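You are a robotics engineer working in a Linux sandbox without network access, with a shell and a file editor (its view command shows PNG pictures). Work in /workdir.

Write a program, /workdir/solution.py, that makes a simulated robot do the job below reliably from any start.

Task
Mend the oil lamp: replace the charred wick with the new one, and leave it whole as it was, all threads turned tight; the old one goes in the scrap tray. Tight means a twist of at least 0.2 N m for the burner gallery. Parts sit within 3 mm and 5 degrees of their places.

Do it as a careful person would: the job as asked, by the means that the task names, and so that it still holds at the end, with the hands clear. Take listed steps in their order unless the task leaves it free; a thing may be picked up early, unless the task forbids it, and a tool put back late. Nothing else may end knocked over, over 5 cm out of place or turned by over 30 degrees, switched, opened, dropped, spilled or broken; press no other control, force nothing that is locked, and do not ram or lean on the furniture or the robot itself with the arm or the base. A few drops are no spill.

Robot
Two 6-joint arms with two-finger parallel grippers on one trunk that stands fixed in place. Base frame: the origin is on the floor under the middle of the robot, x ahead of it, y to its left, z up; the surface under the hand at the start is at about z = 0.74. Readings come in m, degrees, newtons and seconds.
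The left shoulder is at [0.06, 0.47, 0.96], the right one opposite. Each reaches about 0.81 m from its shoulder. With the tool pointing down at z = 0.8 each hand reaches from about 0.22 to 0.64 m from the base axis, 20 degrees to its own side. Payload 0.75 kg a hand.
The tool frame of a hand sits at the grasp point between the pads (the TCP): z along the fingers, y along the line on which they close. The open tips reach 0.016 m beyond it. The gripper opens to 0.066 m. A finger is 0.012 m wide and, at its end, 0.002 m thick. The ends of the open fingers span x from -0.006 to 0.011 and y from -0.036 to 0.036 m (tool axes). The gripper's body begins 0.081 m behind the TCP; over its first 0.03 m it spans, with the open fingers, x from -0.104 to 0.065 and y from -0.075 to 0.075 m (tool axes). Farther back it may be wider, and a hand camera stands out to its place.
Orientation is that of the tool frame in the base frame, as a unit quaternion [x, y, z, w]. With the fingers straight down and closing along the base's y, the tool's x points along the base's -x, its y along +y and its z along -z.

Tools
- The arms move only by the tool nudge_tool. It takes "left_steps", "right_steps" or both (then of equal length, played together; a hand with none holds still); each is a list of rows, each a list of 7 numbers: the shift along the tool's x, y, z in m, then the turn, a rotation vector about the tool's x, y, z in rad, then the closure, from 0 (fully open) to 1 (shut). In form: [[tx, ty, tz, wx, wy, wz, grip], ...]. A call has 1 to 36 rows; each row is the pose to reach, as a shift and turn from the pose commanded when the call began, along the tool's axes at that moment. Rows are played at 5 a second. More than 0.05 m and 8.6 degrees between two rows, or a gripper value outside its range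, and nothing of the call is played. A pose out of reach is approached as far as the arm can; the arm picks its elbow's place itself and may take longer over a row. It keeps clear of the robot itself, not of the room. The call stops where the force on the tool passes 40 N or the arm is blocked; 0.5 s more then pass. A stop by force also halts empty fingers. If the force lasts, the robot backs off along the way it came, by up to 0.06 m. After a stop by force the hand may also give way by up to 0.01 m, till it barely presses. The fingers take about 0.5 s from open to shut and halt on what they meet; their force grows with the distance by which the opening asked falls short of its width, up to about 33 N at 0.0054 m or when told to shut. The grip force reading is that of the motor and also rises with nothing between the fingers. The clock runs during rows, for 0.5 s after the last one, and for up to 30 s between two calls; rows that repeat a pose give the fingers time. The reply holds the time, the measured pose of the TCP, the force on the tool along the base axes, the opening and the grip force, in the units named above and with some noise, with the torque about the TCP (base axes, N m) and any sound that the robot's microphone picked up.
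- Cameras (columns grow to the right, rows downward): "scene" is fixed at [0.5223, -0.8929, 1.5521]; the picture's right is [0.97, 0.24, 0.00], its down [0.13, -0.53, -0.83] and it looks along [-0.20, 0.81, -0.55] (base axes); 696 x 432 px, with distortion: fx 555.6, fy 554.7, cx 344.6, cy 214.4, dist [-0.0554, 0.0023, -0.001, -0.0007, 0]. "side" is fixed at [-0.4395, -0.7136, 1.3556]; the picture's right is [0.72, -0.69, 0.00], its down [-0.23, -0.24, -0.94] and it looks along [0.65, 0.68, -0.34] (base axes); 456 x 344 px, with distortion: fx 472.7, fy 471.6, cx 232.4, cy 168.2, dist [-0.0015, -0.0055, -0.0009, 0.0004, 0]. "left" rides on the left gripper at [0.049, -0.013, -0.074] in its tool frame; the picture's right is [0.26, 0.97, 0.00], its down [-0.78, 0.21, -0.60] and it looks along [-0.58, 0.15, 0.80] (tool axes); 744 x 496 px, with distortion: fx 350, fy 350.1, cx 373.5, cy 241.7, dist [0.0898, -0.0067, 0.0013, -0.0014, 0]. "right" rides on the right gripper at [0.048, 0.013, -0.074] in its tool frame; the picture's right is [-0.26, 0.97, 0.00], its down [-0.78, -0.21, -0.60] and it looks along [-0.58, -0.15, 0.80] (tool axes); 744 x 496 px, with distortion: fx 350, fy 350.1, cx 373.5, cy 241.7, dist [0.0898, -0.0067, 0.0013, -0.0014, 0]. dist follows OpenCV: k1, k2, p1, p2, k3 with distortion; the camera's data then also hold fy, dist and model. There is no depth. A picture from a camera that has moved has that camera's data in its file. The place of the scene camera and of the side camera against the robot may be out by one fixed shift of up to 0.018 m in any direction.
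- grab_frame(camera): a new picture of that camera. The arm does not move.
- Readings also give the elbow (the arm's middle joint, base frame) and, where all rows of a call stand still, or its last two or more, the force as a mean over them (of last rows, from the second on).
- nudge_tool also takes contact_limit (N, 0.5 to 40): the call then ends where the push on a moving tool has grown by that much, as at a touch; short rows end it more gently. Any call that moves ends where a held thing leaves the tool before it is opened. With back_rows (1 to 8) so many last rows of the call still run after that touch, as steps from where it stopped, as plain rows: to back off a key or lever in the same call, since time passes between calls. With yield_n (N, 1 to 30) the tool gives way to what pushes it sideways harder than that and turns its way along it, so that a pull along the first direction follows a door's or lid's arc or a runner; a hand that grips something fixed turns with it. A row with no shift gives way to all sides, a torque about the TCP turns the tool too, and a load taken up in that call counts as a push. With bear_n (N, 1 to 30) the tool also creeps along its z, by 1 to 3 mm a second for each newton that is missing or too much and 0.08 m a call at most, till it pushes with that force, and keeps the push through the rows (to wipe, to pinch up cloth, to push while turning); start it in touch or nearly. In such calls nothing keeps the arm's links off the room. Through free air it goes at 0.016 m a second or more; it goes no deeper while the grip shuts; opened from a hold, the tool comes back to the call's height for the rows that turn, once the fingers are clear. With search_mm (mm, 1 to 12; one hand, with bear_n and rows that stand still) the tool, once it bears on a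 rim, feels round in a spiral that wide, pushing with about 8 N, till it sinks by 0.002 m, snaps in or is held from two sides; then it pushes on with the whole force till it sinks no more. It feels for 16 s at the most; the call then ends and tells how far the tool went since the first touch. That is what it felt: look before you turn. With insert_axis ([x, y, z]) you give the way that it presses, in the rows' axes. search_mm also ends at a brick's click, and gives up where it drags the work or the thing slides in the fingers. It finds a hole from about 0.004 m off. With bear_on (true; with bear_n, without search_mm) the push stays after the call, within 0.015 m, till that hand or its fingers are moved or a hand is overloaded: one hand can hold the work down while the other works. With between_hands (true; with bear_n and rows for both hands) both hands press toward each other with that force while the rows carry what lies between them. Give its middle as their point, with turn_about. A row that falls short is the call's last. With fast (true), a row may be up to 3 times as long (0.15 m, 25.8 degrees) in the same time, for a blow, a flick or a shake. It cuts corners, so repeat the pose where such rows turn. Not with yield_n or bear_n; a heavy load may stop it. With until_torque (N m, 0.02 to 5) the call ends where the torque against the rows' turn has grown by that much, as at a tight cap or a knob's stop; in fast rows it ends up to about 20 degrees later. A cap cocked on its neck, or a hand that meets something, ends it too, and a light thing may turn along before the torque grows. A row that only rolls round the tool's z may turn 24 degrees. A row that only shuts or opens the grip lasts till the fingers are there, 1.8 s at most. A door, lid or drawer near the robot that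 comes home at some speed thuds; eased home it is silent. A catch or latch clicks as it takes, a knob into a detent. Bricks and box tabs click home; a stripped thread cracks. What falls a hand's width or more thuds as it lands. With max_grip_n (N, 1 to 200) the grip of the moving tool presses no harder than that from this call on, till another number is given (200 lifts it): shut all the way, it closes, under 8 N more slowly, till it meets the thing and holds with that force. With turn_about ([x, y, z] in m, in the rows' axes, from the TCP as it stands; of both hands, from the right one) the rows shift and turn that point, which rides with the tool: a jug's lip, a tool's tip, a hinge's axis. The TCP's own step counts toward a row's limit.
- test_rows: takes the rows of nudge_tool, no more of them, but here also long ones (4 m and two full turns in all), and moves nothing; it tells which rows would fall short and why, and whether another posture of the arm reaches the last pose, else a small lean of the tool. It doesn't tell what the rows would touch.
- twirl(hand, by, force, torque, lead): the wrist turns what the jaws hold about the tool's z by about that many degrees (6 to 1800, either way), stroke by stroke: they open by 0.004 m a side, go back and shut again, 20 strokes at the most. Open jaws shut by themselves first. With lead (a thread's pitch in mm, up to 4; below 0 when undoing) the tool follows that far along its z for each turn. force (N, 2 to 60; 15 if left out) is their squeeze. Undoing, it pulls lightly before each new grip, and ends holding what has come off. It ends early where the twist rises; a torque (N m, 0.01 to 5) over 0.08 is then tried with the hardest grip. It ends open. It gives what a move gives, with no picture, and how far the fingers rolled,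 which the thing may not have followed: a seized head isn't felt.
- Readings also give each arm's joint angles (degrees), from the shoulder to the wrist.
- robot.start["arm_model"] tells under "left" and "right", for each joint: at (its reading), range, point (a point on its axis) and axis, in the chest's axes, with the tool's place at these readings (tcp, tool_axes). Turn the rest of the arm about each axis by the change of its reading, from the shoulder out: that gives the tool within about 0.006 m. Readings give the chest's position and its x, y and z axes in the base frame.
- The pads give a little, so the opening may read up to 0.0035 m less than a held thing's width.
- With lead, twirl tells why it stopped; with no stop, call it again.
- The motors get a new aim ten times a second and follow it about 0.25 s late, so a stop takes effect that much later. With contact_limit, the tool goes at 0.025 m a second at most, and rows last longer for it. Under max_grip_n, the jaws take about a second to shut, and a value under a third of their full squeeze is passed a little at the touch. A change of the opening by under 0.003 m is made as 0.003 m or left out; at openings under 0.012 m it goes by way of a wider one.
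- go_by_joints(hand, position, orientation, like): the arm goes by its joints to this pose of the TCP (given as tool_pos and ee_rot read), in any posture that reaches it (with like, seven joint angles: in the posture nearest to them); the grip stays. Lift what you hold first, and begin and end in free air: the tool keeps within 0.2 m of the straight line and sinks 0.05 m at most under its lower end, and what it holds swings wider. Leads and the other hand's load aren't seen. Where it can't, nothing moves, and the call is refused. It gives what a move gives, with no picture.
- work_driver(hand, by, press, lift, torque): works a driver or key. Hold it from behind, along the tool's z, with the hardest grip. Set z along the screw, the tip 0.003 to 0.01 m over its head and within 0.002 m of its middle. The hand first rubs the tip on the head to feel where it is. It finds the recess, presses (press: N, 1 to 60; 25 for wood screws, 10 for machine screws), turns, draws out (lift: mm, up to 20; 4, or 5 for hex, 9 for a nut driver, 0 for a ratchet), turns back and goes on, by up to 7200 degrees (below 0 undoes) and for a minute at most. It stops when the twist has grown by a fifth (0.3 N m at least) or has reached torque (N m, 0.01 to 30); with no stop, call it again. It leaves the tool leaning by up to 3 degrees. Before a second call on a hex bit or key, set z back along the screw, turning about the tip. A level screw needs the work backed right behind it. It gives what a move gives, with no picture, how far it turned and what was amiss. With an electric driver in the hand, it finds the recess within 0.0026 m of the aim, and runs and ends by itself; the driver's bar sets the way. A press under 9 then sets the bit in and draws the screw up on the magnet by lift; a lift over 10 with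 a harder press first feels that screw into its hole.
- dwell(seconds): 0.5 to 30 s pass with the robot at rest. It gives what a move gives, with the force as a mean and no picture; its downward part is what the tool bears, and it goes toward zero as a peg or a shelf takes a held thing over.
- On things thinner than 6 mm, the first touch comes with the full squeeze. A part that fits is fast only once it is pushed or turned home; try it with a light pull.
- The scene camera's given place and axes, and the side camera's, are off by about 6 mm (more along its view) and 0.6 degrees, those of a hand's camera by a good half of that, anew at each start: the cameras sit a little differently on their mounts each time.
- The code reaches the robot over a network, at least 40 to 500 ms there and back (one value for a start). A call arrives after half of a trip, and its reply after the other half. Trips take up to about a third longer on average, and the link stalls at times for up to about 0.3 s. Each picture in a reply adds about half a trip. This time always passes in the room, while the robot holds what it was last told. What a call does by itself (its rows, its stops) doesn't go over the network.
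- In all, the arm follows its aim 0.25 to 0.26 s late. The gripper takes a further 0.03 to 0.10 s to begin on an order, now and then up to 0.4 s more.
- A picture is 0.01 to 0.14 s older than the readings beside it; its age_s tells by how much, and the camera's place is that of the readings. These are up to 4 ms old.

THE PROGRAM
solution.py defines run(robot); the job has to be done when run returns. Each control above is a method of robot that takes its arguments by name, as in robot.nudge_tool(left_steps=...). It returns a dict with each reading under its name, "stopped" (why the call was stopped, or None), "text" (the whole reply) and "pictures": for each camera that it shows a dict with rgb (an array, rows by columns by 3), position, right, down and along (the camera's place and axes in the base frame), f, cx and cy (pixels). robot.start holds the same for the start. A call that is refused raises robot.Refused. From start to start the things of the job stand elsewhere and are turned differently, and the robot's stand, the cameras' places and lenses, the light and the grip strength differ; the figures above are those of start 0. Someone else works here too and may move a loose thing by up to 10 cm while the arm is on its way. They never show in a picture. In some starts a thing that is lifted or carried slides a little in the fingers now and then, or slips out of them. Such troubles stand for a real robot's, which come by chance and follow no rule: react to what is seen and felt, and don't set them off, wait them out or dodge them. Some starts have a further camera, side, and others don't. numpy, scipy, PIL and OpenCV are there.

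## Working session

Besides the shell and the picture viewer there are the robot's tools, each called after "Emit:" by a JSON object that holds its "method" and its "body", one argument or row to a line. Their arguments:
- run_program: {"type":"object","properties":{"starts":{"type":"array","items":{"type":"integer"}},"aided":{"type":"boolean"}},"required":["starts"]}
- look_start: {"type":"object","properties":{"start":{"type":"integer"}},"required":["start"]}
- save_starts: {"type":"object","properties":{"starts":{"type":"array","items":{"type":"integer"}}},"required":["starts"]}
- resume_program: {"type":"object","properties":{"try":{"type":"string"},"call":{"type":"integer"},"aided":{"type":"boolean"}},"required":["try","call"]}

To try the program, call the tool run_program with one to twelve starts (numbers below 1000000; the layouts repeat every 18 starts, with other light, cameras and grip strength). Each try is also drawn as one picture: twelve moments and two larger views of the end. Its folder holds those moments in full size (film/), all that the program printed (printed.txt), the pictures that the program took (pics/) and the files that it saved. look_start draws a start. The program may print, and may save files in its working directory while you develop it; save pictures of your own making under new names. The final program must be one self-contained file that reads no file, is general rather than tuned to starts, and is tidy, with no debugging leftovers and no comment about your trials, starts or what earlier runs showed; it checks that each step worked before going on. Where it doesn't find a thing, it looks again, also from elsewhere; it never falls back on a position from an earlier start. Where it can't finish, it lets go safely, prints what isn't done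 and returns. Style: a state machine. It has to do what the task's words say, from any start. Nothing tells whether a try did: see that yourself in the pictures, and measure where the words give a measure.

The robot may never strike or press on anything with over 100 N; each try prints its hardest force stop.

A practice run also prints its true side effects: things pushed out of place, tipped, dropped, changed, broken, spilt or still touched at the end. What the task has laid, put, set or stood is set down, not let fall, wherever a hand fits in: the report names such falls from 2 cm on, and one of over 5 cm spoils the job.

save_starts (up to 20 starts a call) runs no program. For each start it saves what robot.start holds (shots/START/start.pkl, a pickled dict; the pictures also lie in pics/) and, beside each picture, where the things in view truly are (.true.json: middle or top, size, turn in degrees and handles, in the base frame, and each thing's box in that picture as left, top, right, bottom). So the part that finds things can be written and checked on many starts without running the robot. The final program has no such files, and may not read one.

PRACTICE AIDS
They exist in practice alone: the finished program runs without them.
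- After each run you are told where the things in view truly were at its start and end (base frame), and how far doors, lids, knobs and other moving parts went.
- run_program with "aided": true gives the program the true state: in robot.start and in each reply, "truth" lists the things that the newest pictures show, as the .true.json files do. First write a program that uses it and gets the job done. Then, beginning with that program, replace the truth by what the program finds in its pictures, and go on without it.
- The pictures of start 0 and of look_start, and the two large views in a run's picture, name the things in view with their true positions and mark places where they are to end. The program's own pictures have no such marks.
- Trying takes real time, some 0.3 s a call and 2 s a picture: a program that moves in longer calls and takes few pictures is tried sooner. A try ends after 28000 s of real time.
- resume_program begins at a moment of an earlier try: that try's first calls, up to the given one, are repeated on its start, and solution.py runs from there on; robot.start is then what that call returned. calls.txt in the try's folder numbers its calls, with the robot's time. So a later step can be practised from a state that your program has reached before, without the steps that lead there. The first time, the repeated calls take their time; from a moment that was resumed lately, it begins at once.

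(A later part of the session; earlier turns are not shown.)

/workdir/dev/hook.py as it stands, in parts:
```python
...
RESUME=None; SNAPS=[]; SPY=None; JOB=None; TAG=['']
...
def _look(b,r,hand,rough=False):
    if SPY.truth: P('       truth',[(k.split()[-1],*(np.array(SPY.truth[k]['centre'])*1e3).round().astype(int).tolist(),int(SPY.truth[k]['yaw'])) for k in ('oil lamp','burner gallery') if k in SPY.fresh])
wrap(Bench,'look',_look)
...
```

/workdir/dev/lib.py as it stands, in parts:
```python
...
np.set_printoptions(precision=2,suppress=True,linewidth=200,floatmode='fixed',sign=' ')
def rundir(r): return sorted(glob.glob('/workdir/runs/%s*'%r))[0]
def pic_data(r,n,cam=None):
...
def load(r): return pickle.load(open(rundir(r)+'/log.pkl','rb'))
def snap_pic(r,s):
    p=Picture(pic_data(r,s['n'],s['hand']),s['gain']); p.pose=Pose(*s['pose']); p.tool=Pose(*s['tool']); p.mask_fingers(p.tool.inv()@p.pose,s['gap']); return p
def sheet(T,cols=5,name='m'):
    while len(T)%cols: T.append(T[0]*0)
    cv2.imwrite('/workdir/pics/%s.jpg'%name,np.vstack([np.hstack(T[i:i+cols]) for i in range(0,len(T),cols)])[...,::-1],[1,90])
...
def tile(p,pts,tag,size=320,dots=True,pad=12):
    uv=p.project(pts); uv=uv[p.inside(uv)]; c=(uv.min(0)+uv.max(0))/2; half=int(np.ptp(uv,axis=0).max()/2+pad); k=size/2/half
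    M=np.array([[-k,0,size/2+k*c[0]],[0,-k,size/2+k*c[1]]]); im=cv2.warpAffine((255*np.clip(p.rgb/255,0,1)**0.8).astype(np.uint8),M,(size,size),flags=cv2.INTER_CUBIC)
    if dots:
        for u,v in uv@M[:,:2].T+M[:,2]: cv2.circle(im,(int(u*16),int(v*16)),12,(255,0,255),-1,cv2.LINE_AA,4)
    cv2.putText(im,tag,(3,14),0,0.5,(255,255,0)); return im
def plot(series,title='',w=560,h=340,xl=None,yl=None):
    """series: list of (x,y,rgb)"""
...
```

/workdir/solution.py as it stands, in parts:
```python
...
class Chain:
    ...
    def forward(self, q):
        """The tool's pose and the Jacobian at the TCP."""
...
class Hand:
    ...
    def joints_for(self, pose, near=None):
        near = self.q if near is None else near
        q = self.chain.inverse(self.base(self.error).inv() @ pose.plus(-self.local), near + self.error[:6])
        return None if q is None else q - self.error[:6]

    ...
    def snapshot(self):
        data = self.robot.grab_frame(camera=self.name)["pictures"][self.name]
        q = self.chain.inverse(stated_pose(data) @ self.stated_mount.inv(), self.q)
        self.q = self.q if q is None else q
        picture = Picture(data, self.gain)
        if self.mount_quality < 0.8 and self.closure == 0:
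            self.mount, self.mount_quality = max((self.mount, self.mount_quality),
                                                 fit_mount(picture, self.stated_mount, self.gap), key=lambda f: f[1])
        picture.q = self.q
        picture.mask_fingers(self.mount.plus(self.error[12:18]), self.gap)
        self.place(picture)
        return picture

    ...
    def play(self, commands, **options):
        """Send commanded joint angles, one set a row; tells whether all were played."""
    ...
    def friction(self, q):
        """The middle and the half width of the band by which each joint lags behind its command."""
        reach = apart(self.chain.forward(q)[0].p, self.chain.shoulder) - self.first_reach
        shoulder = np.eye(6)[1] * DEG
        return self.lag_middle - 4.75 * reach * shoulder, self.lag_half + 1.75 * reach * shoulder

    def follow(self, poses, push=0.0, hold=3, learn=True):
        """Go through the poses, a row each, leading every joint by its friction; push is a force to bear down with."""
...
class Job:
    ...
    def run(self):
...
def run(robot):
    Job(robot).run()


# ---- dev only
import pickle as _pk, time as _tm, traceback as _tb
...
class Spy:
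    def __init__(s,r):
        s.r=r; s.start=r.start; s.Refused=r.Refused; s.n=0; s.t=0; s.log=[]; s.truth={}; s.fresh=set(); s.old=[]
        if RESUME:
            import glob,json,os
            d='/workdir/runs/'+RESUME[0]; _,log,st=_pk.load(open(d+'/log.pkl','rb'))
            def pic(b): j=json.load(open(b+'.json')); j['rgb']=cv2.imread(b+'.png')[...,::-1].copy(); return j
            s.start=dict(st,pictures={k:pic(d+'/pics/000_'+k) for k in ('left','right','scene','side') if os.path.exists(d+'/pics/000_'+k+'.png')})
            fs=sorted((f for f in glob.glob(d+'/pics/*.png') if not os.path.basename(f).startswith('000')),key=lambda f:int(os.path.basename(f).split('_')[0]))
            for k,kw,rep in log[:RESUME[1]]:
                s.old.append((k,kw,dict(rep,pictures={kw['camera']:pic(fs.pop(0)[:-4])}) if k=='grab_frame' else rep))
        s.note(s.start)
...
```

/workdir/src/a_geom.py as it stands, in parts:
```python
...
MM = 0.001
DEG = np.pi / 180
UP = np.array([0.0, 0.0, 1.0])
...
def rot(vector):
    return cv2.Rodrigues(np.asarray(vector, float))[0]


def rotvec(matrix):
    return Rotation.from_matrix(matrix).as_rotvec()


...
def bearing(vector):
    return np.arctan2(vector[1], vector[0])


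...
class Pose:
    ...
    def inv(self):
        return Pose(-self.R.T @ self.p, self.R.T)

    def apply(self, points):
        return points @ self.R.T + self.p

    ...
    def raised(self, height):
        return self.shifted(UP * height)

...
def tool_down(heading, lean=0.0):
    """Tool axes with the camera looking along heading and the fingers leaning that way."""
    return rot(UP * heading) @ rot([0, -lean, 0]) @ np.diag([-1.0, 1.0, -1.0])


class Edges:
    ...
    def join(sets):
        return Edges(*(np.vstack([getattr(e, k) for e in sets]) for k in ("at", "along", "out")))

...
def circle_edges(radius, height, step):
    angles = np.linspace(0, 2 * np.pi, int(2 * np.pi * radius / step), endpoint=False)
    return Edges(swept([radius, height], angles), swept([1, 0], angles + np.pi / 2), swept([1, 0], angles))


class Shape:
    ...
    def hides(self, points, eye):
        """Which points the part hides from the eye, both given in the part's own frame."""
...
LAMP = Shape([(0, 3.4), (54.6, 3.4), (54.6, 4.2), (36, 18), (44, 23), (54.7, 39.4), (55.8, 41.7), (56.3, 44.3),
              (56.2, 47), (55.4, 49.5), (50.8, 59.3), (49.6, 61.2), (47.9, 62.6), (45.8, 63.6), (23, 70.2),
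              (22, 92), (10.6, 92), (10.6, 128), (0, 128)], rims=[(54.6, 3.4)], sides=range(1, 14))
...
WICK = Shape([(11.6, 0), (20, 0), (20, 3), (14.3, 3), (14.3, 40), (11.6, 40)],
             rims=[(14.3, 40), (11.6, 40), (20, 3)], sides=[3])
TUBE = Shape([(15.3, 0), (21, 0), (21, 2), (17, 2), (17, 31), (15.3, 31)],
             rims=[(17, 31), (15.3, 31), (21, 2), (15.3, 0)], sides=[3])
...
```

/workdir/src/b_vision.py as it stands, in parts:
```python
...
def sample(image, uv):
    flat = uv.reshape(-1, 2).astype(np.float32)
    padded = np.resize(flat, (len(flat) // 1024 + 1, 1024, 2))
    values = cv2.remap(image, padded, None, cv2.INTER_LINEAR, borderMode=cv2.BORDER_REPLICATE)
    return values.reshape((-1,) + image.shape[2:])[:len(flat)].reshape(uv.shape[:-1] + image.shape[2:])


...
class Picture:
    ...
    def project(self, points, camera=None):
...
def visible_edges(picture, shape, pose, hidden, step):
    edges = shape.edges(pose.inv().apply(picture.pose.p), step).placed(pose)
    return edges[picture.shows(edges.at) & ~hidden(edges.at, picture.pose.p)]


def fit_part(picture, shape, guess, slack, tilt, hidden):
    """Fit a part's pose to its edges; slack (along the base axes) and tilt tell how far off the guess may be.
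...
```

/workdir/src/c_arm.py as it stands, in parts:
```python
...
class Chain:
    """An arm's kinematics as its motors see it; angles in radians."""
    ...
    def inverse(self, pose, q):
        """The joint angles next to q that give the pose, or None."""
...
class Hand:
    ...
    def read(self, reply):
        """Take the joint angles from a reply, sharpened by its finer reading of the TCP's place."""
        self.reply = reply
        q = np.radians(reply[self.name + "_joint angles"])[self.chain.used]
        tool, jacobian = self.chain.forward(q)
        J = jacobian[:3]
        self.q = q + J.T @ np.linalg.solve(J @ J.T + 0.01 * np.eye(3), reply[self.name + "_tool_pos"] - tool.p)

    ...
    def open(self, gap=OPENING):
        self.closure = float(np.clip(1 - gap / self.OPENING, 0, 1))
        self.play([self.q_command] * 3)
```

```bash
cd /workdir && cat dev/lags.py; python3 - <<'E'
exec(open('/workdir/dev/lib.py').read())
S,log,st=load('016_start4'); print(log[381][2]['text']); print(log[381][2].keys())
E
```

```text
exec(open('/workdir/dev/lib.py').read())
def lags(r,name='left'):
    S,log,st=load(r); ch=Chain(st,name); cmd=ch.tool; qc=ch.rest.copy(); q=qc.copy(); out=[]
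    for n,(k,kw,rep) in enumerate(log,1):
        if k!='nudge_tool' or name+'_steps' not in kw: continue
        rows=np.array(kw[name+'_steps']); Q=[qc]
        for row in rows: Q.append(ch.inverse(cmd@Pose(row[:3],rot(row[3:6])),Q[-1]))
        cmd=cmd@Pose(rows[-1,:3],rot(rows[-1,3:6])); Q=np.array(Q); qc=Q[-1]
        if rep['stopped']: break
        q0=q; q=np.radians(rep[name+'_joint angles'])[ch.used]
        tool,J=ch.forward(q); J=J[:3]; q=q+J.T@np.linalg.solve(J@J.T+0.01*np.eye(3),rep[name+'_tool_pos']-tool.p)
        out.append(dict(n=n,Q=Q,q=q,q0=q0,r=apart(tool.p,ch.shoulder),z=tool.p[2],grip=rows[-1,6],F=np.array(rep.get(name+'_mean force',rep[name+'_ft_force'])),ch=ch))
    return out
if __name__=='__main__':
    T=[]
    for r in sys.argv[1:]:
        L=lags(r)
        for j in (1,2,4):
            P=[]
            for o in L:
                d=(o['q']-o['q0'])[j]/DEG
                last=np.diff(o['Q'][:,j]); last=last[abs(last)>1e-5]
                if abs(d)<0.25 or abs(o['F'][2])>4.5 or not len(last): continue
                up=last[-3:].sum()>0; P.append((o['r'],(o['Q'][-1]-o['q'])[j]/DEG,((255,0,0) if up else (0,0,255)) if abs(d)<3 else ((255,170,0) if up else (0,190,190))))
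            T.append(plot(P,'%s joint %d'%(r,j),xl=(0.2,0.7)))
    sheet(T,3)
time: 733.7
left_tool_pos: [0.4638, 0.1286, 1.0127]
left_ee_rot: [0.374, 0.924, -0.021, 0.078]
left_ft_force: [5.4, -5.1, 5.1]
left_mean force: [5.78, -4.94, 4.69]
left_ft_torque: [0.07, 0.1, 0.0]
left_finger_gap: 0.0385
left_finger_force: 19.8
left_joint angles: [40.4, 28.9, 0.0, 58.1, -0.5, 83.8, -3.7]
left_elbow: [0.2101, 0.3419, 1.194]
right_tool_pos: [0.2986, -0.4211, 1.0665]
right_ee_rot: [0.003, 1.0, 0.007, -0.012]
right_ft_force: [-0.5, -0.1, 0.5]
right_mean force: [0.13, 0.11, 0.03]
right_ft_torque: [-0.01, 0.0, 0.02]
right_finger_gap: 0.066
right_finger_force: 0.1
right_joint angles: [10.7, -21.1, 0.0, 110.2, 1.1, 92.1, 11.0]
right_elbow: [0.009, -0.48, 1.2609]
left joints allow a turn about the tool's z of: [170.0, -180.0]
chest position: [0.0001, 0.0, 0.96]
chest axes: [[1.0, 0.0, 0.0], [0.0, 1.0, 0.0], [0.0, 0.0, 1.0]]
dict_keys(['stopped', 'text', 'time', 'left_tool_pos', 'left_ee_rot', 'left_ft_force', 'left_mean force', 'left_ft_torque', 'left_finger_gap', 'left_finger_force', 'left_joint angles', 'left_elbow', 'right_tool_pos', 'right_ee_rot', 'right_ft_force', 'right_mean force', 'right_ft_torque', 'right_finger_gap', 'right_finger_force', 'right_joint angles', 'right_elbow', "left joints allow a turn about the tool's z of", 'chest position', 'chest axes', 'truth'])
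```

```bash
cd /workdir && cat > dev/replay.py <<'E'
"""replay a run offline with its own solution.py; records every follow() -> runs/X/moves.pkl"""
import sys,glob,pickle,json,os,cv2,numpy as np
def replay(r):
    d=sorted(glob.glob('/workdir/runs/%s*'%r))[0]; G={}
    exec(open(d+'/solution.py').read().split('# ---- dev only')[0],G)
    _,log,st=pickle.load(open(d+'/log.pkl','rb'))
    def pic(b): j=json.load(open(b+'.json')); j['rgb']=cv2.imread(b+'.png')[...,::-1].copy(); return j
    fs=sorted((f for f in glob.glob(d+'/pics/*.png') if not os.path.basename(f).startswith('000')),key=lambda f:int(os.path.basename(f).split('_')[0]))
    class End(BaseException): pass
    class Fake:
        Refused=type('R',(Exception,),{}); n=0
        start=dict(st,pictures={k:pic(d+'/pics/000_'+k) for k in ('left','right','scene')})
        def __getattr__(s,k):
            def f(**kw):
                while s.n<len(log) and log[s.n][0]=='grab_frame' and log[s.n][1]['camera']=='scene' and kw.get('camera')!='scene': s.n+=1; fs.pop(0)
                if s.n>=len(log): raise End
                a,b,rep=log[s.n]; s.n+=1; assert a==k,(s.n,a,k)
                return dict(rep,pictures={kw['camera']:pic(fs.pop(0)[:-4])}) if k=='grab_frame' else rep
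            return f
    R=Fake(); M=[]; H=G['Hand']; play=H.play
    def p(h,commands,**o):
        q0,c0=h.q.copy(),h.q_command.copy(); mid,half=h.friction(h.q); ok=play(h,commands,**o)
        M.append(dict(n=R.n,hand=h.name,q0=q0,c0=c0,Q=np.array(commands),q=h.q.copy(),mid=mid,half=half,ok=ok,W=h.wrench,closure=h.closure,gap=h.gap,
            load=getattr(J.bench.load(h),'name',None),t=h.reply['time'],target=T[0],tcp=h.chain.forward(h.q)[0].p,r=G['apart'](h.chain.forward(h.q)[0].p,h.chain.shoulder))); T[0]=None
        return ok
    H.play=p; T=[None]; fol=H.follow
    def f(h,poses,*a,**k): T[0]=h.joints_for(poses[-1]); return fol(h,poses,*a,**k)
    H.follow=f
    J=G['Job'](R)
    try: J.run()
    except End: pass
    pickle.dump(M,open(d+'/moves.pkl','wb')); print(r,R.n,len(log))
if __name__=='__main__':
    for r in sys.argv[1:]: replay(r)
E
(python3 dev/replay.py 014_start0 015_start3 016_start1 016_start4 2>&1 | tail -5) & python3 dev/replay.py 016_start5 016_start6 016_start8 016_start14 2>&1 | tail -8; wait
```

```text
014_start0 399 399
015_start3 421 421
016_start1 398 398
016_start4 408 408
016_start5 404 404
grasp: the fingers met something beside the wick tube
016_start6 469 469
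lift: the chimney sticks in the lamp
016_start8 428 428
016_start14 420 420
```

```bash
cd /workdir && cat > /tmp/f1.py <<'E'
exec(open('/workdir/dev/lib.py').read())
RUNS='014_start0 015_start3 016_start1 016_start4 016_start5 016_start6 016_start8 016_start14'.split()
T=[]
for r in RUNS:
    M=[m for m in pickle.load(open(rundir(r)+'/moves.pkl','rb')) if m['hand']=='left' and m['ok']]
    for j in (1,2):
        P=[]
        for m in M:
            d=(m['q']-m['q0'])[j]/DEG; lag=(m['Q'][-1]-m['q'])[j]/DEG
            dq=np.diff(np.r_[m['c0'][j],m['Q'][:,j]]); dq=dq[abs(dq)>1e-5]
            if abs(d)<0.15 or not len(dq) or m['W'][2]>5 or m['target'] is None: continue
            up=dq[-2:].sum()>0
            hi=m['tcp'][2]>0.96
            P.append((m['r'],lag,((255,0,0) if up else (0,0,255)) if not hi else ((255,170,0) if up else (0,190,190))))
        T.append(plot(P,'%s joint %d'%(r,j),xl=(0.3,0.7),yl=(-3.5,2) if j==1 else (-1.5,1),w=440,h=330))
sheet(T,4)
E
python3 /tmp/f1.py
```

```text
(no output)
```

View /workdir/pics/m.jpg

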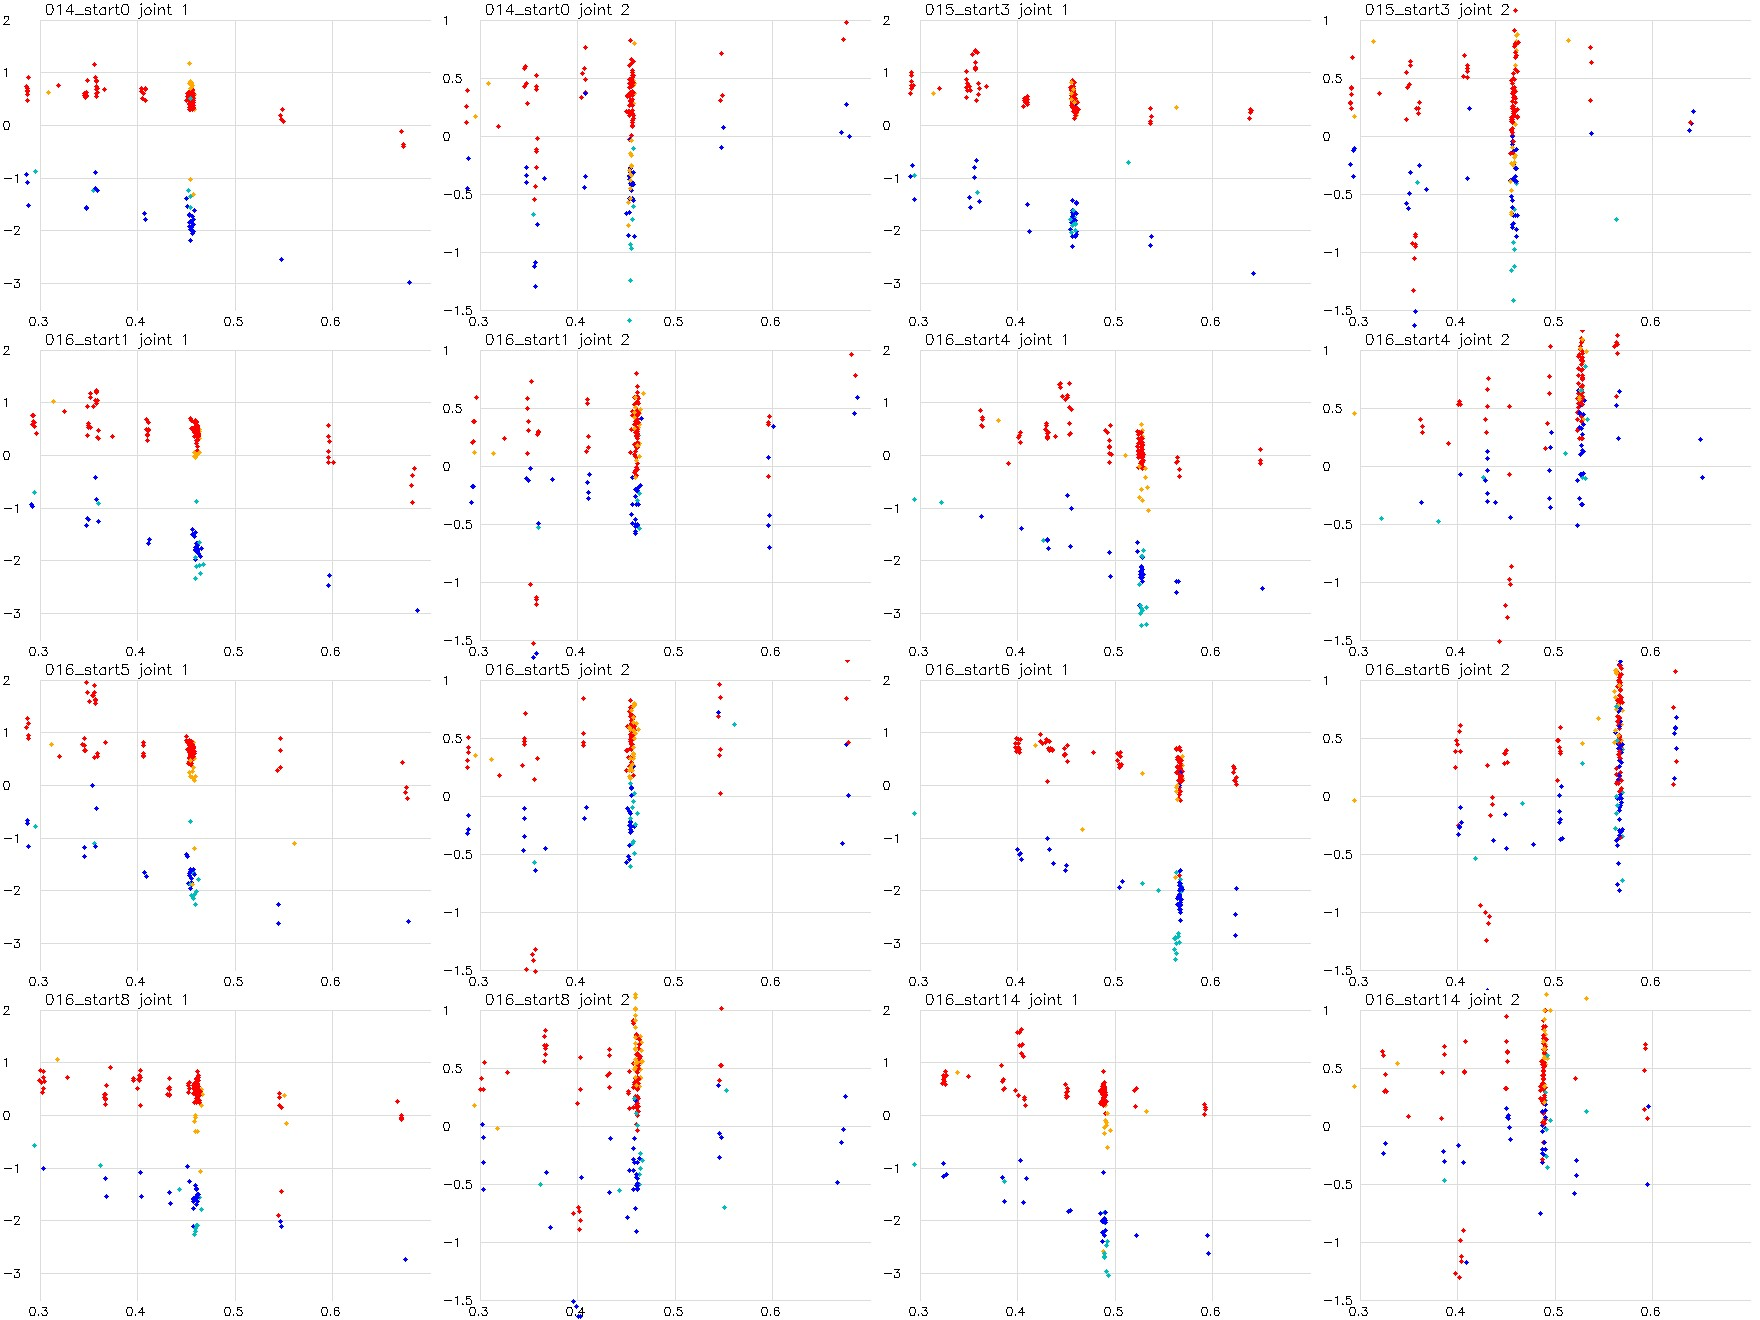

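```bash
cd /workdir && cat > /tmp/f2.py <<'E'
exec(open('/workdir/dev/lib.py').read())
from scipy.optimize import least_squares
RUNS='014_start0 015_start3 016_start1 016_start4 016_start5 016_start6 016_start8 016_start14'.split()
def joints(ch,q):
    link,axes,points=Pose(),[],[]
    for axis,point,angle in zip(ch.axes,ch.points,q-ch.rest):
        axes.append(link.R@axis); points.append(link.apply(point)); turn=rot(axis*angle); link=link@Pose(point-turn@point,turn)
    return np.array(axes),np.array(points),link@ch.tool
def grav(ch,q):
    a,p,tool=joints(ch,q)
    ms=[(0.79,1,p[1]*0.3+p[2]*0.7),(0.32,2,p[2]*.5+p[3]*.5),(0.41,3,p[3]*.5+p[4]*.5),(0.12,4,p[4]*.5+p[5]*.5),(0.6,5,tool.p-tool.R[:,2]*0.11)]
    return np.array([sum(m*np.cross(c-p[j],-9.81*UP)@a[j] for m,k,c in ms if k>=j) for j in range(6)])
D={}
for r in RUNS:
    S,log,st=load(r); ch=Chain(st,'left'); rows=[]; seg=0
    for m in pickle.load(open(rundir(r)+'/moves.pkl','rb')):
        if m['hand']!='left': continue
        if not m['ok']: seg+=1; continue
        if m['W'][2]>4 or m['target'] is None or (m['load'] and m['tcp'][2]<0.9 and m['load'] in('burner gallery',) and m['r']>0.44): continue
        s=np.zeros(6)
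        for j in range(6):
            dq=np.diff(np.r_[m['c0'][j],m['Q'][:,j]]); dq=dq[abs(dq)>1e-5]; d=(m['q']-m['q0'])[j]/DEG
            if len(dq) and abs(d)>0.25 and np.sign(dq[-2:].sum())==np.sign(dq[-1]) and (np.sign(d)==np.sign(dq[-1]) or abs(d)>3): s[j]=np.sign(dq[-1])
        tool,J=ch.forward(m['Q'][-1]); Ji=np.linalg.inv(J)
        arm=tool.p-ch.tool.p; K=np.eye(6); K[:3,3:]=-np.cross(np.eye(3),arm)*-1 if False else np.array([np.cross(e,arm) for e in np.eye(3)]).T
        rows.append(dict(seg=seg,s=s,lag=m['Q'][-1]-m['q'],A=Ji@K,g=grav(ch,m['q']),n=m['n'],r=m['r'],z=m['tcp'][2],big=abs(m['q']-m['q0'])/DEG,load=m['load']))
    D[r]=rows
    def res(x,full=False):
        out=[]
        for o in rows:
            e=(o['lag']+o['A']@(x[6*min(o['seg'],1):][:6]*np.repeat([MM,DEG],3)))/DEG
            e=e-x[12:18]*o['g']-o['s']*(x[18:24]+x[24:30]*abs(o['g']))
            out.append(e*(o['s']!=0))
        out=np.array(out)
        return out if full else np.r_[(out/0.12).ravel(),x[:12]/np.tile(np.repeat([10,2],3),2),x[12:18]*3,x[24:30]*3]
    x=least_squares(res,np.zeros(30),loss='soft_l1').x; R=res(x,True); cnt=np.sum([o['s']!=0 for o in rows],0)
    print(r,'start rot',rotvec(ch.tool.R@tool_down(0).T)/DEG,'\n  D0',x[:6],'D1',x[6:12],'\n  sag',x[12:18],'f0',x[18:24],'f1',x[24:30],'rms',np.sqrt((R**2).sum(0)/cnt))
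pickle.dump(D,open('/tmp/D.pkl','wb'))
E
python3 /tmp/f2.py
```

```text
014_start0 start rot [ 0.32  0.54 -0.01] 
  D0 [-0.22 -0.22  5.80 -0.44 -0.91 -0.05] D1 [-2.66 -2.82  4.76 -0.77 -1.51 -0.31] 
  sag [-0.00 -0.20 -0.13 -0.04 -0.22  0.00] f0 [ 0.10  0.48  0.26  0.02  0.10  0.02] f1 [-0.00  0.10  0.04  0.05  0.28 -0.00] rms [ 0.09  0.11  0.16  0.12  0.18  0.20]
015_start3 start rot [ 0.30  0.52 -0.11] 
  D0 [-0.14  0.53  5.37 -0.20 -0.80 -0.07] D1 [-4.49  0.91  2.48 -0.16 -0.54  0.85] 
  sag [ 0.00 -0.20 -0.07 -0.01 -0.09 -0.00] f0 [ 0.02  0.58  0.28  0.01  0.15  0.02] f1 [ 0.00  0.09  0.04  0.05 -0.60  0.00] rms [ 0.13  0.17  0.26  0.15  0.24  0.22]
016_start1 start rot [ 0.42  0.38 -0.10] 
  D0 [-0.41  0.53  4.97 -0.59 -0.75 -0.05] D1 [-2.80 -0.71  2.94 -0.37 -0.21  1.25] 
  sag [ 0.00 -0.19 -0.14 -0.14 -0.44  0.00] f0 [ 0.09  0.38  0.14  0.01  0.11  0.04] f1 [-0.00  0.10  0.05  0.02  0.58  0.00] rms [ 0.09  0.16  0.23  0.15  0.22  0.19]
016_start4 start rot [ 0.44  0.48 -0.00] 
  D0 [ 0.17  0.24  5.97 -0.66 -0.86 -0.01] D1 [-1.89 -3.22  4.13 -0.41 -0.41  1.69] 
  sag [-0.00 -0.19 -0.17 -0.85 -0.12 -0.00] f0 [ 0.13  0.55  0.16  0.04  0.11  0.06] f1 [-0.00  0.07  0.06  0.16  0.05  0.00] rms [ 0.12  0.19  0.28  0.11  0.23  0.17]
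016_start5 start rot [ 0.49  0.44 -0.01] 
  D0 [ 0.01 -0.15  7.49 -0.67 -0.88  0.02] D1 [-2.01 -0.03  5.59 -0.57 -0.48  1.61] 
  sag [ 0.00 -0.19 -0.15 -1.05 -0.29 -0.00] f0 [ 0.11  0.46  0.24  0.07  0.18  0.06] f1 [-0.00  0.11  0.05  0.03 -0.00  0.00] rms [ 0.15  0.15  0.23  0.24  0.21  0.24]
016_start6 start rot [ 0.64  0.17  0.01] 
  D0 [-0.72  0.48  8.29 -1.05 -0.58  0.05] D1 [-1.83 -3.98  3.93 -0.72  0.24  1.15] 
  sag [ 0.00 -0.20 -0.07  0.00 -1.31  0.00] f0 [ 0.13  0.62  0.37  0.03  0.18  0.01] f1 [-0.00  0.07 -0.02 -0.03 -0.09 -0.00] rms [ 0.11  0.28  0.36  0.14  0.30  0.17]
016_start8 start rot [ 0.40  0.62 -0.01] 
  D0 [-0.20  0.64  5.87 -0.70 -0.78 -0.09] D1 [ 0.43 -0.99  3.64 -0.65 -0.25  1.20] 
  sag [-0.00 -0.18 -0.14 -0.42 -0.12  0.00] f0 [ 0.05  0.38  0.10 -0.01  0.18  0.02] f1 [ 0.00  0.10  0.10  0.05 -0.31 -0.00] rms [ 0.11  0.20  0.21  0.28  0.22  0.30]
016_start14 start rot [ 0.24  0.37 -0.06] 
  D0 [ 0.19  0.56  5.43 -0.43 -0.84 -0.12] D1 [-2.89 -2.03  3.24  0.04 -0.25  1.30] 
  sag [-0.00 -0.19 -0.10 -0.03  0.05 -0.00] f0 [ 0.11  0.52  0.48 -0.00  0.19  0.07] f1 [ 0.00  0.09 -0.04  0.02 -0.15 -0.00] rms [ 0.12  0.17  0.25  0.12  0.22  0.19]
```

```bash
cd /workdir && cat > /tmp/f3.py <<'E'
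exec(open('/tmp/f2.py').read().split('D={}')[0])
DATA={}
for r in RUNS:
    S,log,st=load(r); ch=Chain(st,'left'); rows=[]
    for m in pickle.load(open(rundir(r)+'/moves.pkl','rb')):
        if m['hand']!='left': continue
        s=np.zeros(6)
        for j in range(6):
            dq=np.diff(np.r_[m['c0'][j],m['Q'][:,j]]); dq=dq[abs(dq)>1e-5]; d=(m['q']-m['q0'])[j]/DEG
            if len(dq) and abs(d)>0.15 and np.sign(dq[-2:].sum())==np.sign(dq[-1]) and (np.sign(d)==np.sign(dq[-1]) or abs(d)>3): s[j]=np.sign(dq[-1])
        m['s']=s; m['free']=m['ok'] and not (m['W'][2]>4 or m['target'] is None or (m['load']=='burner gallery' and m['tcp'][2]<0.88 and abs(m['q'][0]-m['q0'][0])<0.02 and m['tcp'][2]>0.82))
        m['g']=grav(ch,m['q']); m['J']=ch.forward(m['q'])[1]; rows.append(m)
    DATA[r]=ch,rows
pickle.dump({r:v[1] for r,v in DATA.items()},open('/tmp/DATA.pkl','wb'))
for r,(ch,rows) in DATA.items():
    print(r,'g0',grav(ch,ch.rest))
    for i,m in enumerate(rows):
        if not m['ok']: print('  stop',m['n'],'W',m['W'],'belief-q',(rows[i+1]['c0']-m['q'])/DEG,'g',m['g'])
E
python3 /tmp/f3.py
```

```text
014_start0 g0 [ 0.00  4.84  3.43  0.00 -0.01  0.00]
  stop 330 W [ 0.40 -0.60  0.10 -0.01  0.00 -0.23] belief-q [-0.61 -0.36  0.09  0.61  0.60  0.82] g [ 0.00  6.79  3.03 -0.01 -0.01  0.00]
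015_start3 g0 [ 0.00  4.46  3.43  0.00 -0.01 -0.00]
  stop 362 W [-0.80  1.50  0.30  0.00  0.01 -0.22] belief-q [-0.02 -0.49 -0.22  0.44  0.07  0.01] g [ 0.00  6.78  3.04 -0.01  0.00 -0.00]
016_start1 g0 [ 0.00  4.10  3.38  0.00 -0.01 -0.00]
  stop 336 W [-1.20  1.30 -0.40 -0.07 -0.10 -0.22] belief-q [-0.01 -0.62 -0.06 -0.05 -0.12 -0.06] g [ 0.00  6.72  3.06 -0.01  0.03 -0.00]
016_start4 g0 [ 0.00  4.46  3.41  0.00 -0.01  0.00]
  stop 342 W [-0.90 -0.90  3.10  0.12 -0.05 -0.23] belief-q [ 0.15 -1.30  0.87 -0.01 -0.61  0.09] g [ 0.00  8.04  3.27  0.00 -0.02 -0.00]
016_start5 g0 [ 0.00  5.29  3.43  0.00 -0.01  0.00]
  stop 322 W [-0.40  1.90 -0.10 -0.08  0.08 -0.17] belief-q [-0.00 -0.41  0.05  0.08 -0.18 -0.31] g [ 0.00  6.75  3.03 -0.01 -0.00  0.00]
016_start6 g0 [ 0.00  6.06  3.42  0.00 -0.01 -0.00]
  stop 407 W [ 0.30  0.50  1.30  0.11  0.14 -0.22] belief-q [-0.08 -1.18  0.64 -0.31 -0.36 -0.17] g [ 0.00  8.51  3.39 -0.01  0.02 -0.00]
016_start8 g0 [ 0.00  4.81  3.40 -0.00 -0.01  0.00]
  stop 360 W [ 1.50 -0.60  3.70  0.13  0.36 -0.23] belief-q [ 0.09 -0.75  0.41 -0.18 -0.28  0.31] g [ 0.00  6.61  3.04  0.01  0.04 -0.00]
016_start14 g0 [ 0.00  4.33  3.43 -0.00 -0.00  0.00]
  stop 355 W [ 0.40  0.50  2.70  0.02  0.18 -0.23] belief-q [ 0.13 -0.83  0.27  0.22 -0.35 -0.05] g [ 0.00  7.34  3.16 -0.05 -0.01  0.00]
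```

```bash
cd /workdir && cat > /tmp/f4.py <<'E'
exec(open('/tmp/f2.py').read().split('D={}')[0])
DATA=pickle.load(open('/tmp/DATA.pkl','rb')); CH={r:Chain(load(r)[2],'left') for r in DATA}
SAG=np.array([0,-0.19,-0.13,0,-0.2,0])*DEG; F0=np.array([0.1,0.48,0.25,0.03,0.14,0.04])*DEG; F1=np.array([0,0.093,0.035,0,0,0])*DEG
def prep(k0=1.0,k1=1.0):
    for r,rows in DATA.items():
        ch=CH[r]; delta=ch.forward(ch.rest+k0*SAG*grav(ch,ch.rest))[0]@ch.tool.inv(); piv=ch.tool.p
        for i,m in enumerate(rows):
            if not m['ok']:
                qc=m['q']+k1*SAG*m['g']; qc[5]-=(m['J'].T@m['W'])[5]/10.4
                delta=ch.forward(qc)[0]@ch.forward(rows[i+1]['c0'])[0].inv(); piv=m['tcp']; continue
            if m['free']:
                c=ch.inverse(delta@ch.forward(m['Q'][-1])[0],m['Q'][-1]); m['lag']=c-m['q']; m['arm']=m['tcp']-piv
def report(tag,E):
    E=np.array(E); out=[]
    for sel in (E[:,0]<20,E[:,0]>=20):
        e=E[sel,1:]; out.append('rms %s p95 %.1f'%(np.sqrt((e**2).mean(0)),np.percentile(np.linalg.norm(e,axis=1),95)))
    print('%-28s'%tag,' | '.join(out))
def err(m,miss,ch):
    d=m['J'][:3]@(miss*(m['s']!=0)); d=d@rot(UP*bearing(m['tcp']-ch.shoulder))
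    return np.r_[np.linalg.norm(m['J'][:3]@(m['q']-m['q0'])),d]*1e3
def L0():
    return [err(m,m['Q'][-1]-m['q']-m['mid']-m['s']*m['half'],CH[r]) for r,rows in DATA.items() for m in rows if m['free']]
def L1(a,b,decay=0):
    E=[]
    for r,rows in DATA.items():
        mid,half=np.zeros(6),np.zeros(6)
        for m in rows:
            if not m['free']: continue
            miss=m['lag']-(SAG*m['g']+mid+m['s']*(F0+F1*abs(m['g'])+half)); E.append(err(m,miss,CH[r]))
            miss=np.clip(miss,-0.8*DEG,0.8*DEG)*(m['s']!=0); mid=mid+a*miss; half=half+b*miss*m['s']
    return E
def L2(noise=0.15,drift=0.03,far=0.5,hs=0.15,ds=1.0,hd=0.005):
    E=[]
    for r,rows in DATA.items():
        x=np.zeros(18); P=np.diag(np.r_[[0.1*DEG]*6,hs*F0/0.3+0.02*DEG,np.array([1,1,2])*MM*ds,np.array([0.3,0.3,0.2])*DEG*ds]**2); P0=P.copy()
        for m in rows:
            if not m['ok']: P[12:,:]=0; P[:,12:]=0; P[12:,12:]=P0[12:,12:]; x[12:]=0
            if not m['free']: continue
            K=np.eye(6); K[:3,3:]=np.array([np.cross(e,m['arm']) for e in np.eye(3)]).T
            Hm=np.c_[np.eye(6),np.diag(m['s']),np.linalg.solve(m['J'],K)]
            P[range(6),range(6)]+=(drift*DEG)**2+(far*DEG)**2*min(np.linalg.norm(m['J'][:3]@(m['q']-m['q0'])),0.3)**2; P[range(6,12),range(6,12)]+=(hd*DEG)**2
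            miss=m['lag']-(SAG*m['g']+m['s']*(F0+F1*abs(m['g']))+Hm@x); E.append(err(m,miss,CH[r]))
            k=m['s']!=0; Hm=Hm[k]; G=P@Hm.T@np.linalg.inv(Hm@P@Hm.T+np.eye(k.sum())*(noise*DEG)**2); x=x+G@np.clip(miss[k],-0.8*DEG,0.8*DEG); P=P-G@Hm@P
    return E
prep(); report('old',L0())
for a,b in ((0,0),(0.1,0.05),(0.2,0.05),(0.2,0.1),(0.3,0.1),(0.45,0.2)): report('fixed %s %s'%(a,b),L1(a,b))
for kw in ({},dict(drift=0.01),dict(drift=0.06),dict(far=0.1),dict(far=1.5),dict(ds=0.01),dict(ds=3),dict(hd=0.03)): report('kf %s'%kw,L2(**kw))
for k0,k1 in ((1,0.5),(1,0),(0.7,1),(1.3,1),(1,1.3)): prep(k0,k1); report('k %s %s'%(k0,k1),L1(0.2,0.05)); report('   none',L1(0,0))
E
python3 /tmp/f4.py
```

```text
old                          rms [ 1.20  0.52  1.78] p95 4.1 | rms [ 2.18  1.34  3.00] p95 8.0
fixed 0 0                    rms [ 1.08  0.36  2.46] p95 4.8 | rms [ 1.26  0.76  3.14] p95 5.0
fixed 0.1 0.05               rms [ 0.69  0.36  1.19] p95 2.7 | rms [ 0.88  0.80  2.00] p95 3.5
fixed 0.2 0.05               rms [ 0.69  0.36  1.18] p95 2.7 | rms [ 0.90  0.83  1.96] p95 3.6
fixed 0.2 0.1                rms [ 0.70  0.37  1.21] p95 2.7 | rms [ 0.92  0.84  1.98] p95 3.5
fixed 0.3 0.1                rms [ 0.71  0.37  1.22] p95 2.8 | rms [ 0.95  0.87  1.99] p95 3.7
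fixed 0.45 0.2               rms [ 0.76  0.41  1.31] p95 3.0 | rms [ 1.07  0.94  2.12] p95 4.4
kf {}                        rms [ 0.70  0.35  1.20] p95 2.7 | rms [ 0.91  0.87  1.97] p95 3.9
kf {'drift': 0.01}           rms [ 0.70  0.35  1.19] p95 2.6 | rms [ 0.89  0.86  1.97] p95 3.8
kf {'drift': 0.06}           rms [ 0.71  0.36  1.23] p95 2.7 | rms [ 0.96  0.90  2.00] p95 4.1
kf {'far': 0.1}              rms [ 0.69  0.34  1.19] p95 2.7 | rms [ 0.89  0.85  1.95] p95 3.8
kf {'far': 1.5}              rms [ 0.74  0.38  1.27] p95 2.9 | rms [ 0.97  0.93  2.03] p95 4.2
kf {'ds': 0.01}              rms [ 0.69  0.36  1.19] p95 2.7 | rms [ 0.93  0.90  1.98] p95 4.0
kf {'ds': 3}                 rms [ 0.70  0.35  1.20] p95 2.8 | rms [ 0.92  0.89  1.97] p95 4.2
kf {'hd': 0.03}              rms [ 0.72  0.37  1.26] p95 2.8 | rms [ 0.95  0.88  2.04] p95 4.0
k 1 0.5                      rms [ 0.68  0.36  1.23] p95 2.8 | rms [ 0.93  0.83  2.20] p95 5.4
   none                      rms [ 1.04  0.38  2.33] p95 4.6 | rms [ 1.27  0.77  3.12] p95 5.1
k 1 0                        rms [ 0.70  0.47  1.49] p95 3.3 | rms [ 1.02  0.91  3.00] p95 7.1
   none                      rms [ 1.11  0.53  3.55] p95 8.7 | rms [ 1.35  0.86  4.33] p95 9.8
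k 0.7 1                      rms [ 0.71  0.35  1.20] p95 2.7 | rms [ 0.91  0.83  1.97] p95 4.0
   none                      rms [ 0.84  0.35  1.74] p95 3.9 | rms [ 0.85  0.77  2.16] p95 4.4
k 1.3 1                      rms [ 0.70  0.40  1.22] p95 2.7 | rms [ 1.00  0.88  2.32] p95 4.4
   none                      rms [ 1.81  0.42  4.27] p95 7.9 | rms [ 2.15  0.82  5.33] p95 8.2
k 1 1.3                      rms [ 0.70  0.42  1.20] p95 2.8 | rms [ 0.92  0.88  2.16] p95 4.7
   none                      rms [ 1.15  0.41  3.18] p95 7.2 | rms [ 1.30  0.80  3.79] p95 8.1
```

```bash
cd /workdir
cat > /tmp/f5.py <<'E'
exec(open('/tmp/f4.py').read().split('prep(); report')[0])
MASS=np.array([0,0,0.7,0.35,0.3,0.65])
def grav(ch,q):
    a,p,tool=joints(ch,q)
    return np.array([np.cross(MASS[j:]@(p[j:]-p[j]),-9.81*UP)@a[j] for j in range(6)])
for r,rows in DATA.items():
    for m in rows: m['g']=grav(CH[r],m['q'])
print(rows[50]['g'])
from scipy.optimize import least_squares
def res(x):
    global SAG,F0,F1
    SAG=np.array([0,x[0],x[1],0,x[2],0])*DEG; F0=x[3:9]*DEG; F1=np.array([0,x[9],x[10],0,0,0])*DEG; prep(x[11],1.0)
    return np.r_[(np.array(L1(0.15,0.05))[:,1:]*[1,1,0.5]).ravel(),(x-x0)*10]
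x0=np.array([-0.19,-0.13,-0.2,0.1,0.48,0.25,0.03,0.14,0.04,0.093,0.035,0.8]); res(x0); report('x0',L1(0.15,0.05))
x=least_squares(res,x0,loss='soft_l1',max_nfev=5,diff_step=1e-2).x; np.set_printoptions(precision=3); print(x); res(x); report('fit',L1(0.15,0.05)); report('fit0',L1(0,0))
E
time python3 /tmp/f5.py
```

```text
[ 0.00  7.40  3.20 -0.06 -0.01  0.00]
x0                           rms [ 0.70  0.35  1.19] p95 2.7 | rms [ 0.88  0.81  1.91] p95 3.7
[-0.168 -0.130 -0.206  0.101  0.508  0.313  0.044  0.167  0.040  0.089  0.017  0.888]
fit                          rms [ 0.690  0.340  1.180] p95 2.7 | rms [ 0.873  0.797  1.915] p95 3.6
fit0                         rms [ 0.907  0.339  2.179] p95 4.6 | rms [ 1.041  0.752  2.754] p95 4.6
real	1m19.719s
user	1m18.923s
sys	0m0.072s
```

```bash
cd /workdir && cat > /tmp/v2.py <<'E'
exec(open('/workdir/dev/lib.py').read())
# wick-came-along test on the full-lift pictures
for r in '014_start0 015_start3 016_start1 016_start2 016_start4 016_start5 016_start6 016_start7 016_start8 016_start14'.split():
    S,log,st=load(r); s=[s for s in S if s['tag']=='lift wick tube'][0]; p=snap_pic(r,s)
    tube=Pose(*s['things']['wick tube'][:2]); into=tube.inv()
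    hid=lambda pts,eye: TUBE.hides(into.apply(pts),into.apply(eye))
    pose,q=fit_part(p,WICK,tube.raised(-3*MM),np.array([0.7,0.7,1])*MM,0.5*DEG,hid)
    top=tube.apply(circle_edges(13*MM,37*MM,2*MM).at); c=sample(p.rgb,p.project(top))
    print(r,'%.2f'%q,(pose.p-tube.p)*1e3,np.median(c,0))
E
python3 /tmp/v2.py
```

```text
014_start0 0.52 [-1.84  1.48 -5.15] [  78.90   90.81  100.49]
015_start3 0.28 [-0.45  0.56 -4.36] [ 80.99  93.22  81.44]
016_start1 0.49 [-0.78 -0.85 -3.32] [ 37.82  35.76  33.41]
016_start2 0.51 [-0.25 -0.10 -3.18] [ 50.82  49.94  51.65]
016_start4 0.24 [-1.30  0.72 -4.68] [ 109.12  107.34  100.18]
016_start5 0.34 [-0.81  0.20 -4.75] [ 110.64  115.04  126.65]
016_start6 0.50 [-1.74  1.61 -4.35] [  90.54  103.42  105.99]
016_start7 0.62 [-0.38 -0.03 -3.85] [ 45.19  44.74  43.32]
016_start8 0.50 [-2.53  1.33 -4.45] [ 77.74  91.14  99.22]
016_start14 0.54 [-2.69  1.37 -4.31] [  83.56   95.59  100.79]
```

```bash
cd /workdir && cat > /tmp/v2.py <<'E'
exec(open('/workdir/dev/lib.py').read())
T=[]
for r in '014_start0 015_start3 016_start1 016_start2 016_start4 016_start5 016_start6 016_start7 016_start8 016_start14'.split():
    S,log,st=load(r); s=[s for s in S if s['tag']=='lift wick tube'][0]; p=snap_pic(r,s)
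    tube=Pose(*s['things']['wick tube'][:2]); into=tube.inv(); lamp=Pose(*s['things']['lamp'][:2])
    hid=lambda pts,eye: TUBE.hides(into.apply(pts),into.apply(eye))|LAMP.hides(pts-lamp.p,eye-lamp.p)
    pose,q=fit_part(p,WICK,tube.raised(-3*MM),np.array([0.3,0.3,0.5])*MM,0.2*DEG,hid)
    p2,q2=fit_part(p,WICK,lamp.raised(92*MM),np.array([0.7,0.7,0.3])*MM,0.2*DEG,hid)
    # light through the tube: its bore at the level of its foot
    e=visible_edges(p,WICK,lamp.raised(92*MM),hid,MM)
    print(r,'ride %.2f stay %.2f'%(q,q2),len(e),(p2.p-lamp.p)*1e3)
    T.append(tile(p,np.vstack([e.at,tube.apply(circle_edges(0.017,0.031,0.002).at)]),r,size=340))
sheet(T,5)
E
python3 /tmp/v2.py
```

```text
014_start0 ride 0.30 stay 0.75 110 [-0.15  0.83 91.84]
015_start3 ride 0.19 stay 0.72 120 [-0.18 -0.39 91.97]
016_start1 ride 0.49 stay 0.47 112 [-1.09  0.59 92.00]
016_start2 ride 0.51 stay 0.52 117 [-1.60  0.76 92.06]
016_start4 ride 0.27 stay 0.63 122 [-0.17  0.91 91.86]
016_start5 ride 0.31 stay 0.83 112 [-0.91 -0.31 91.92]
016_start6 ride 0.24 stay 0.65 114 [  0.49   0.11  91.99]
016_start7 ride 0.47 stay 0.54 121 [-1.54  0.64 91.96]
016_start8 ride 0.27 stay 0.74 111 [-1.31  0.36 91.91]
016_start14 ride 0.35 stay 0.66 111 [-0.81  0.52 91.95]
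```

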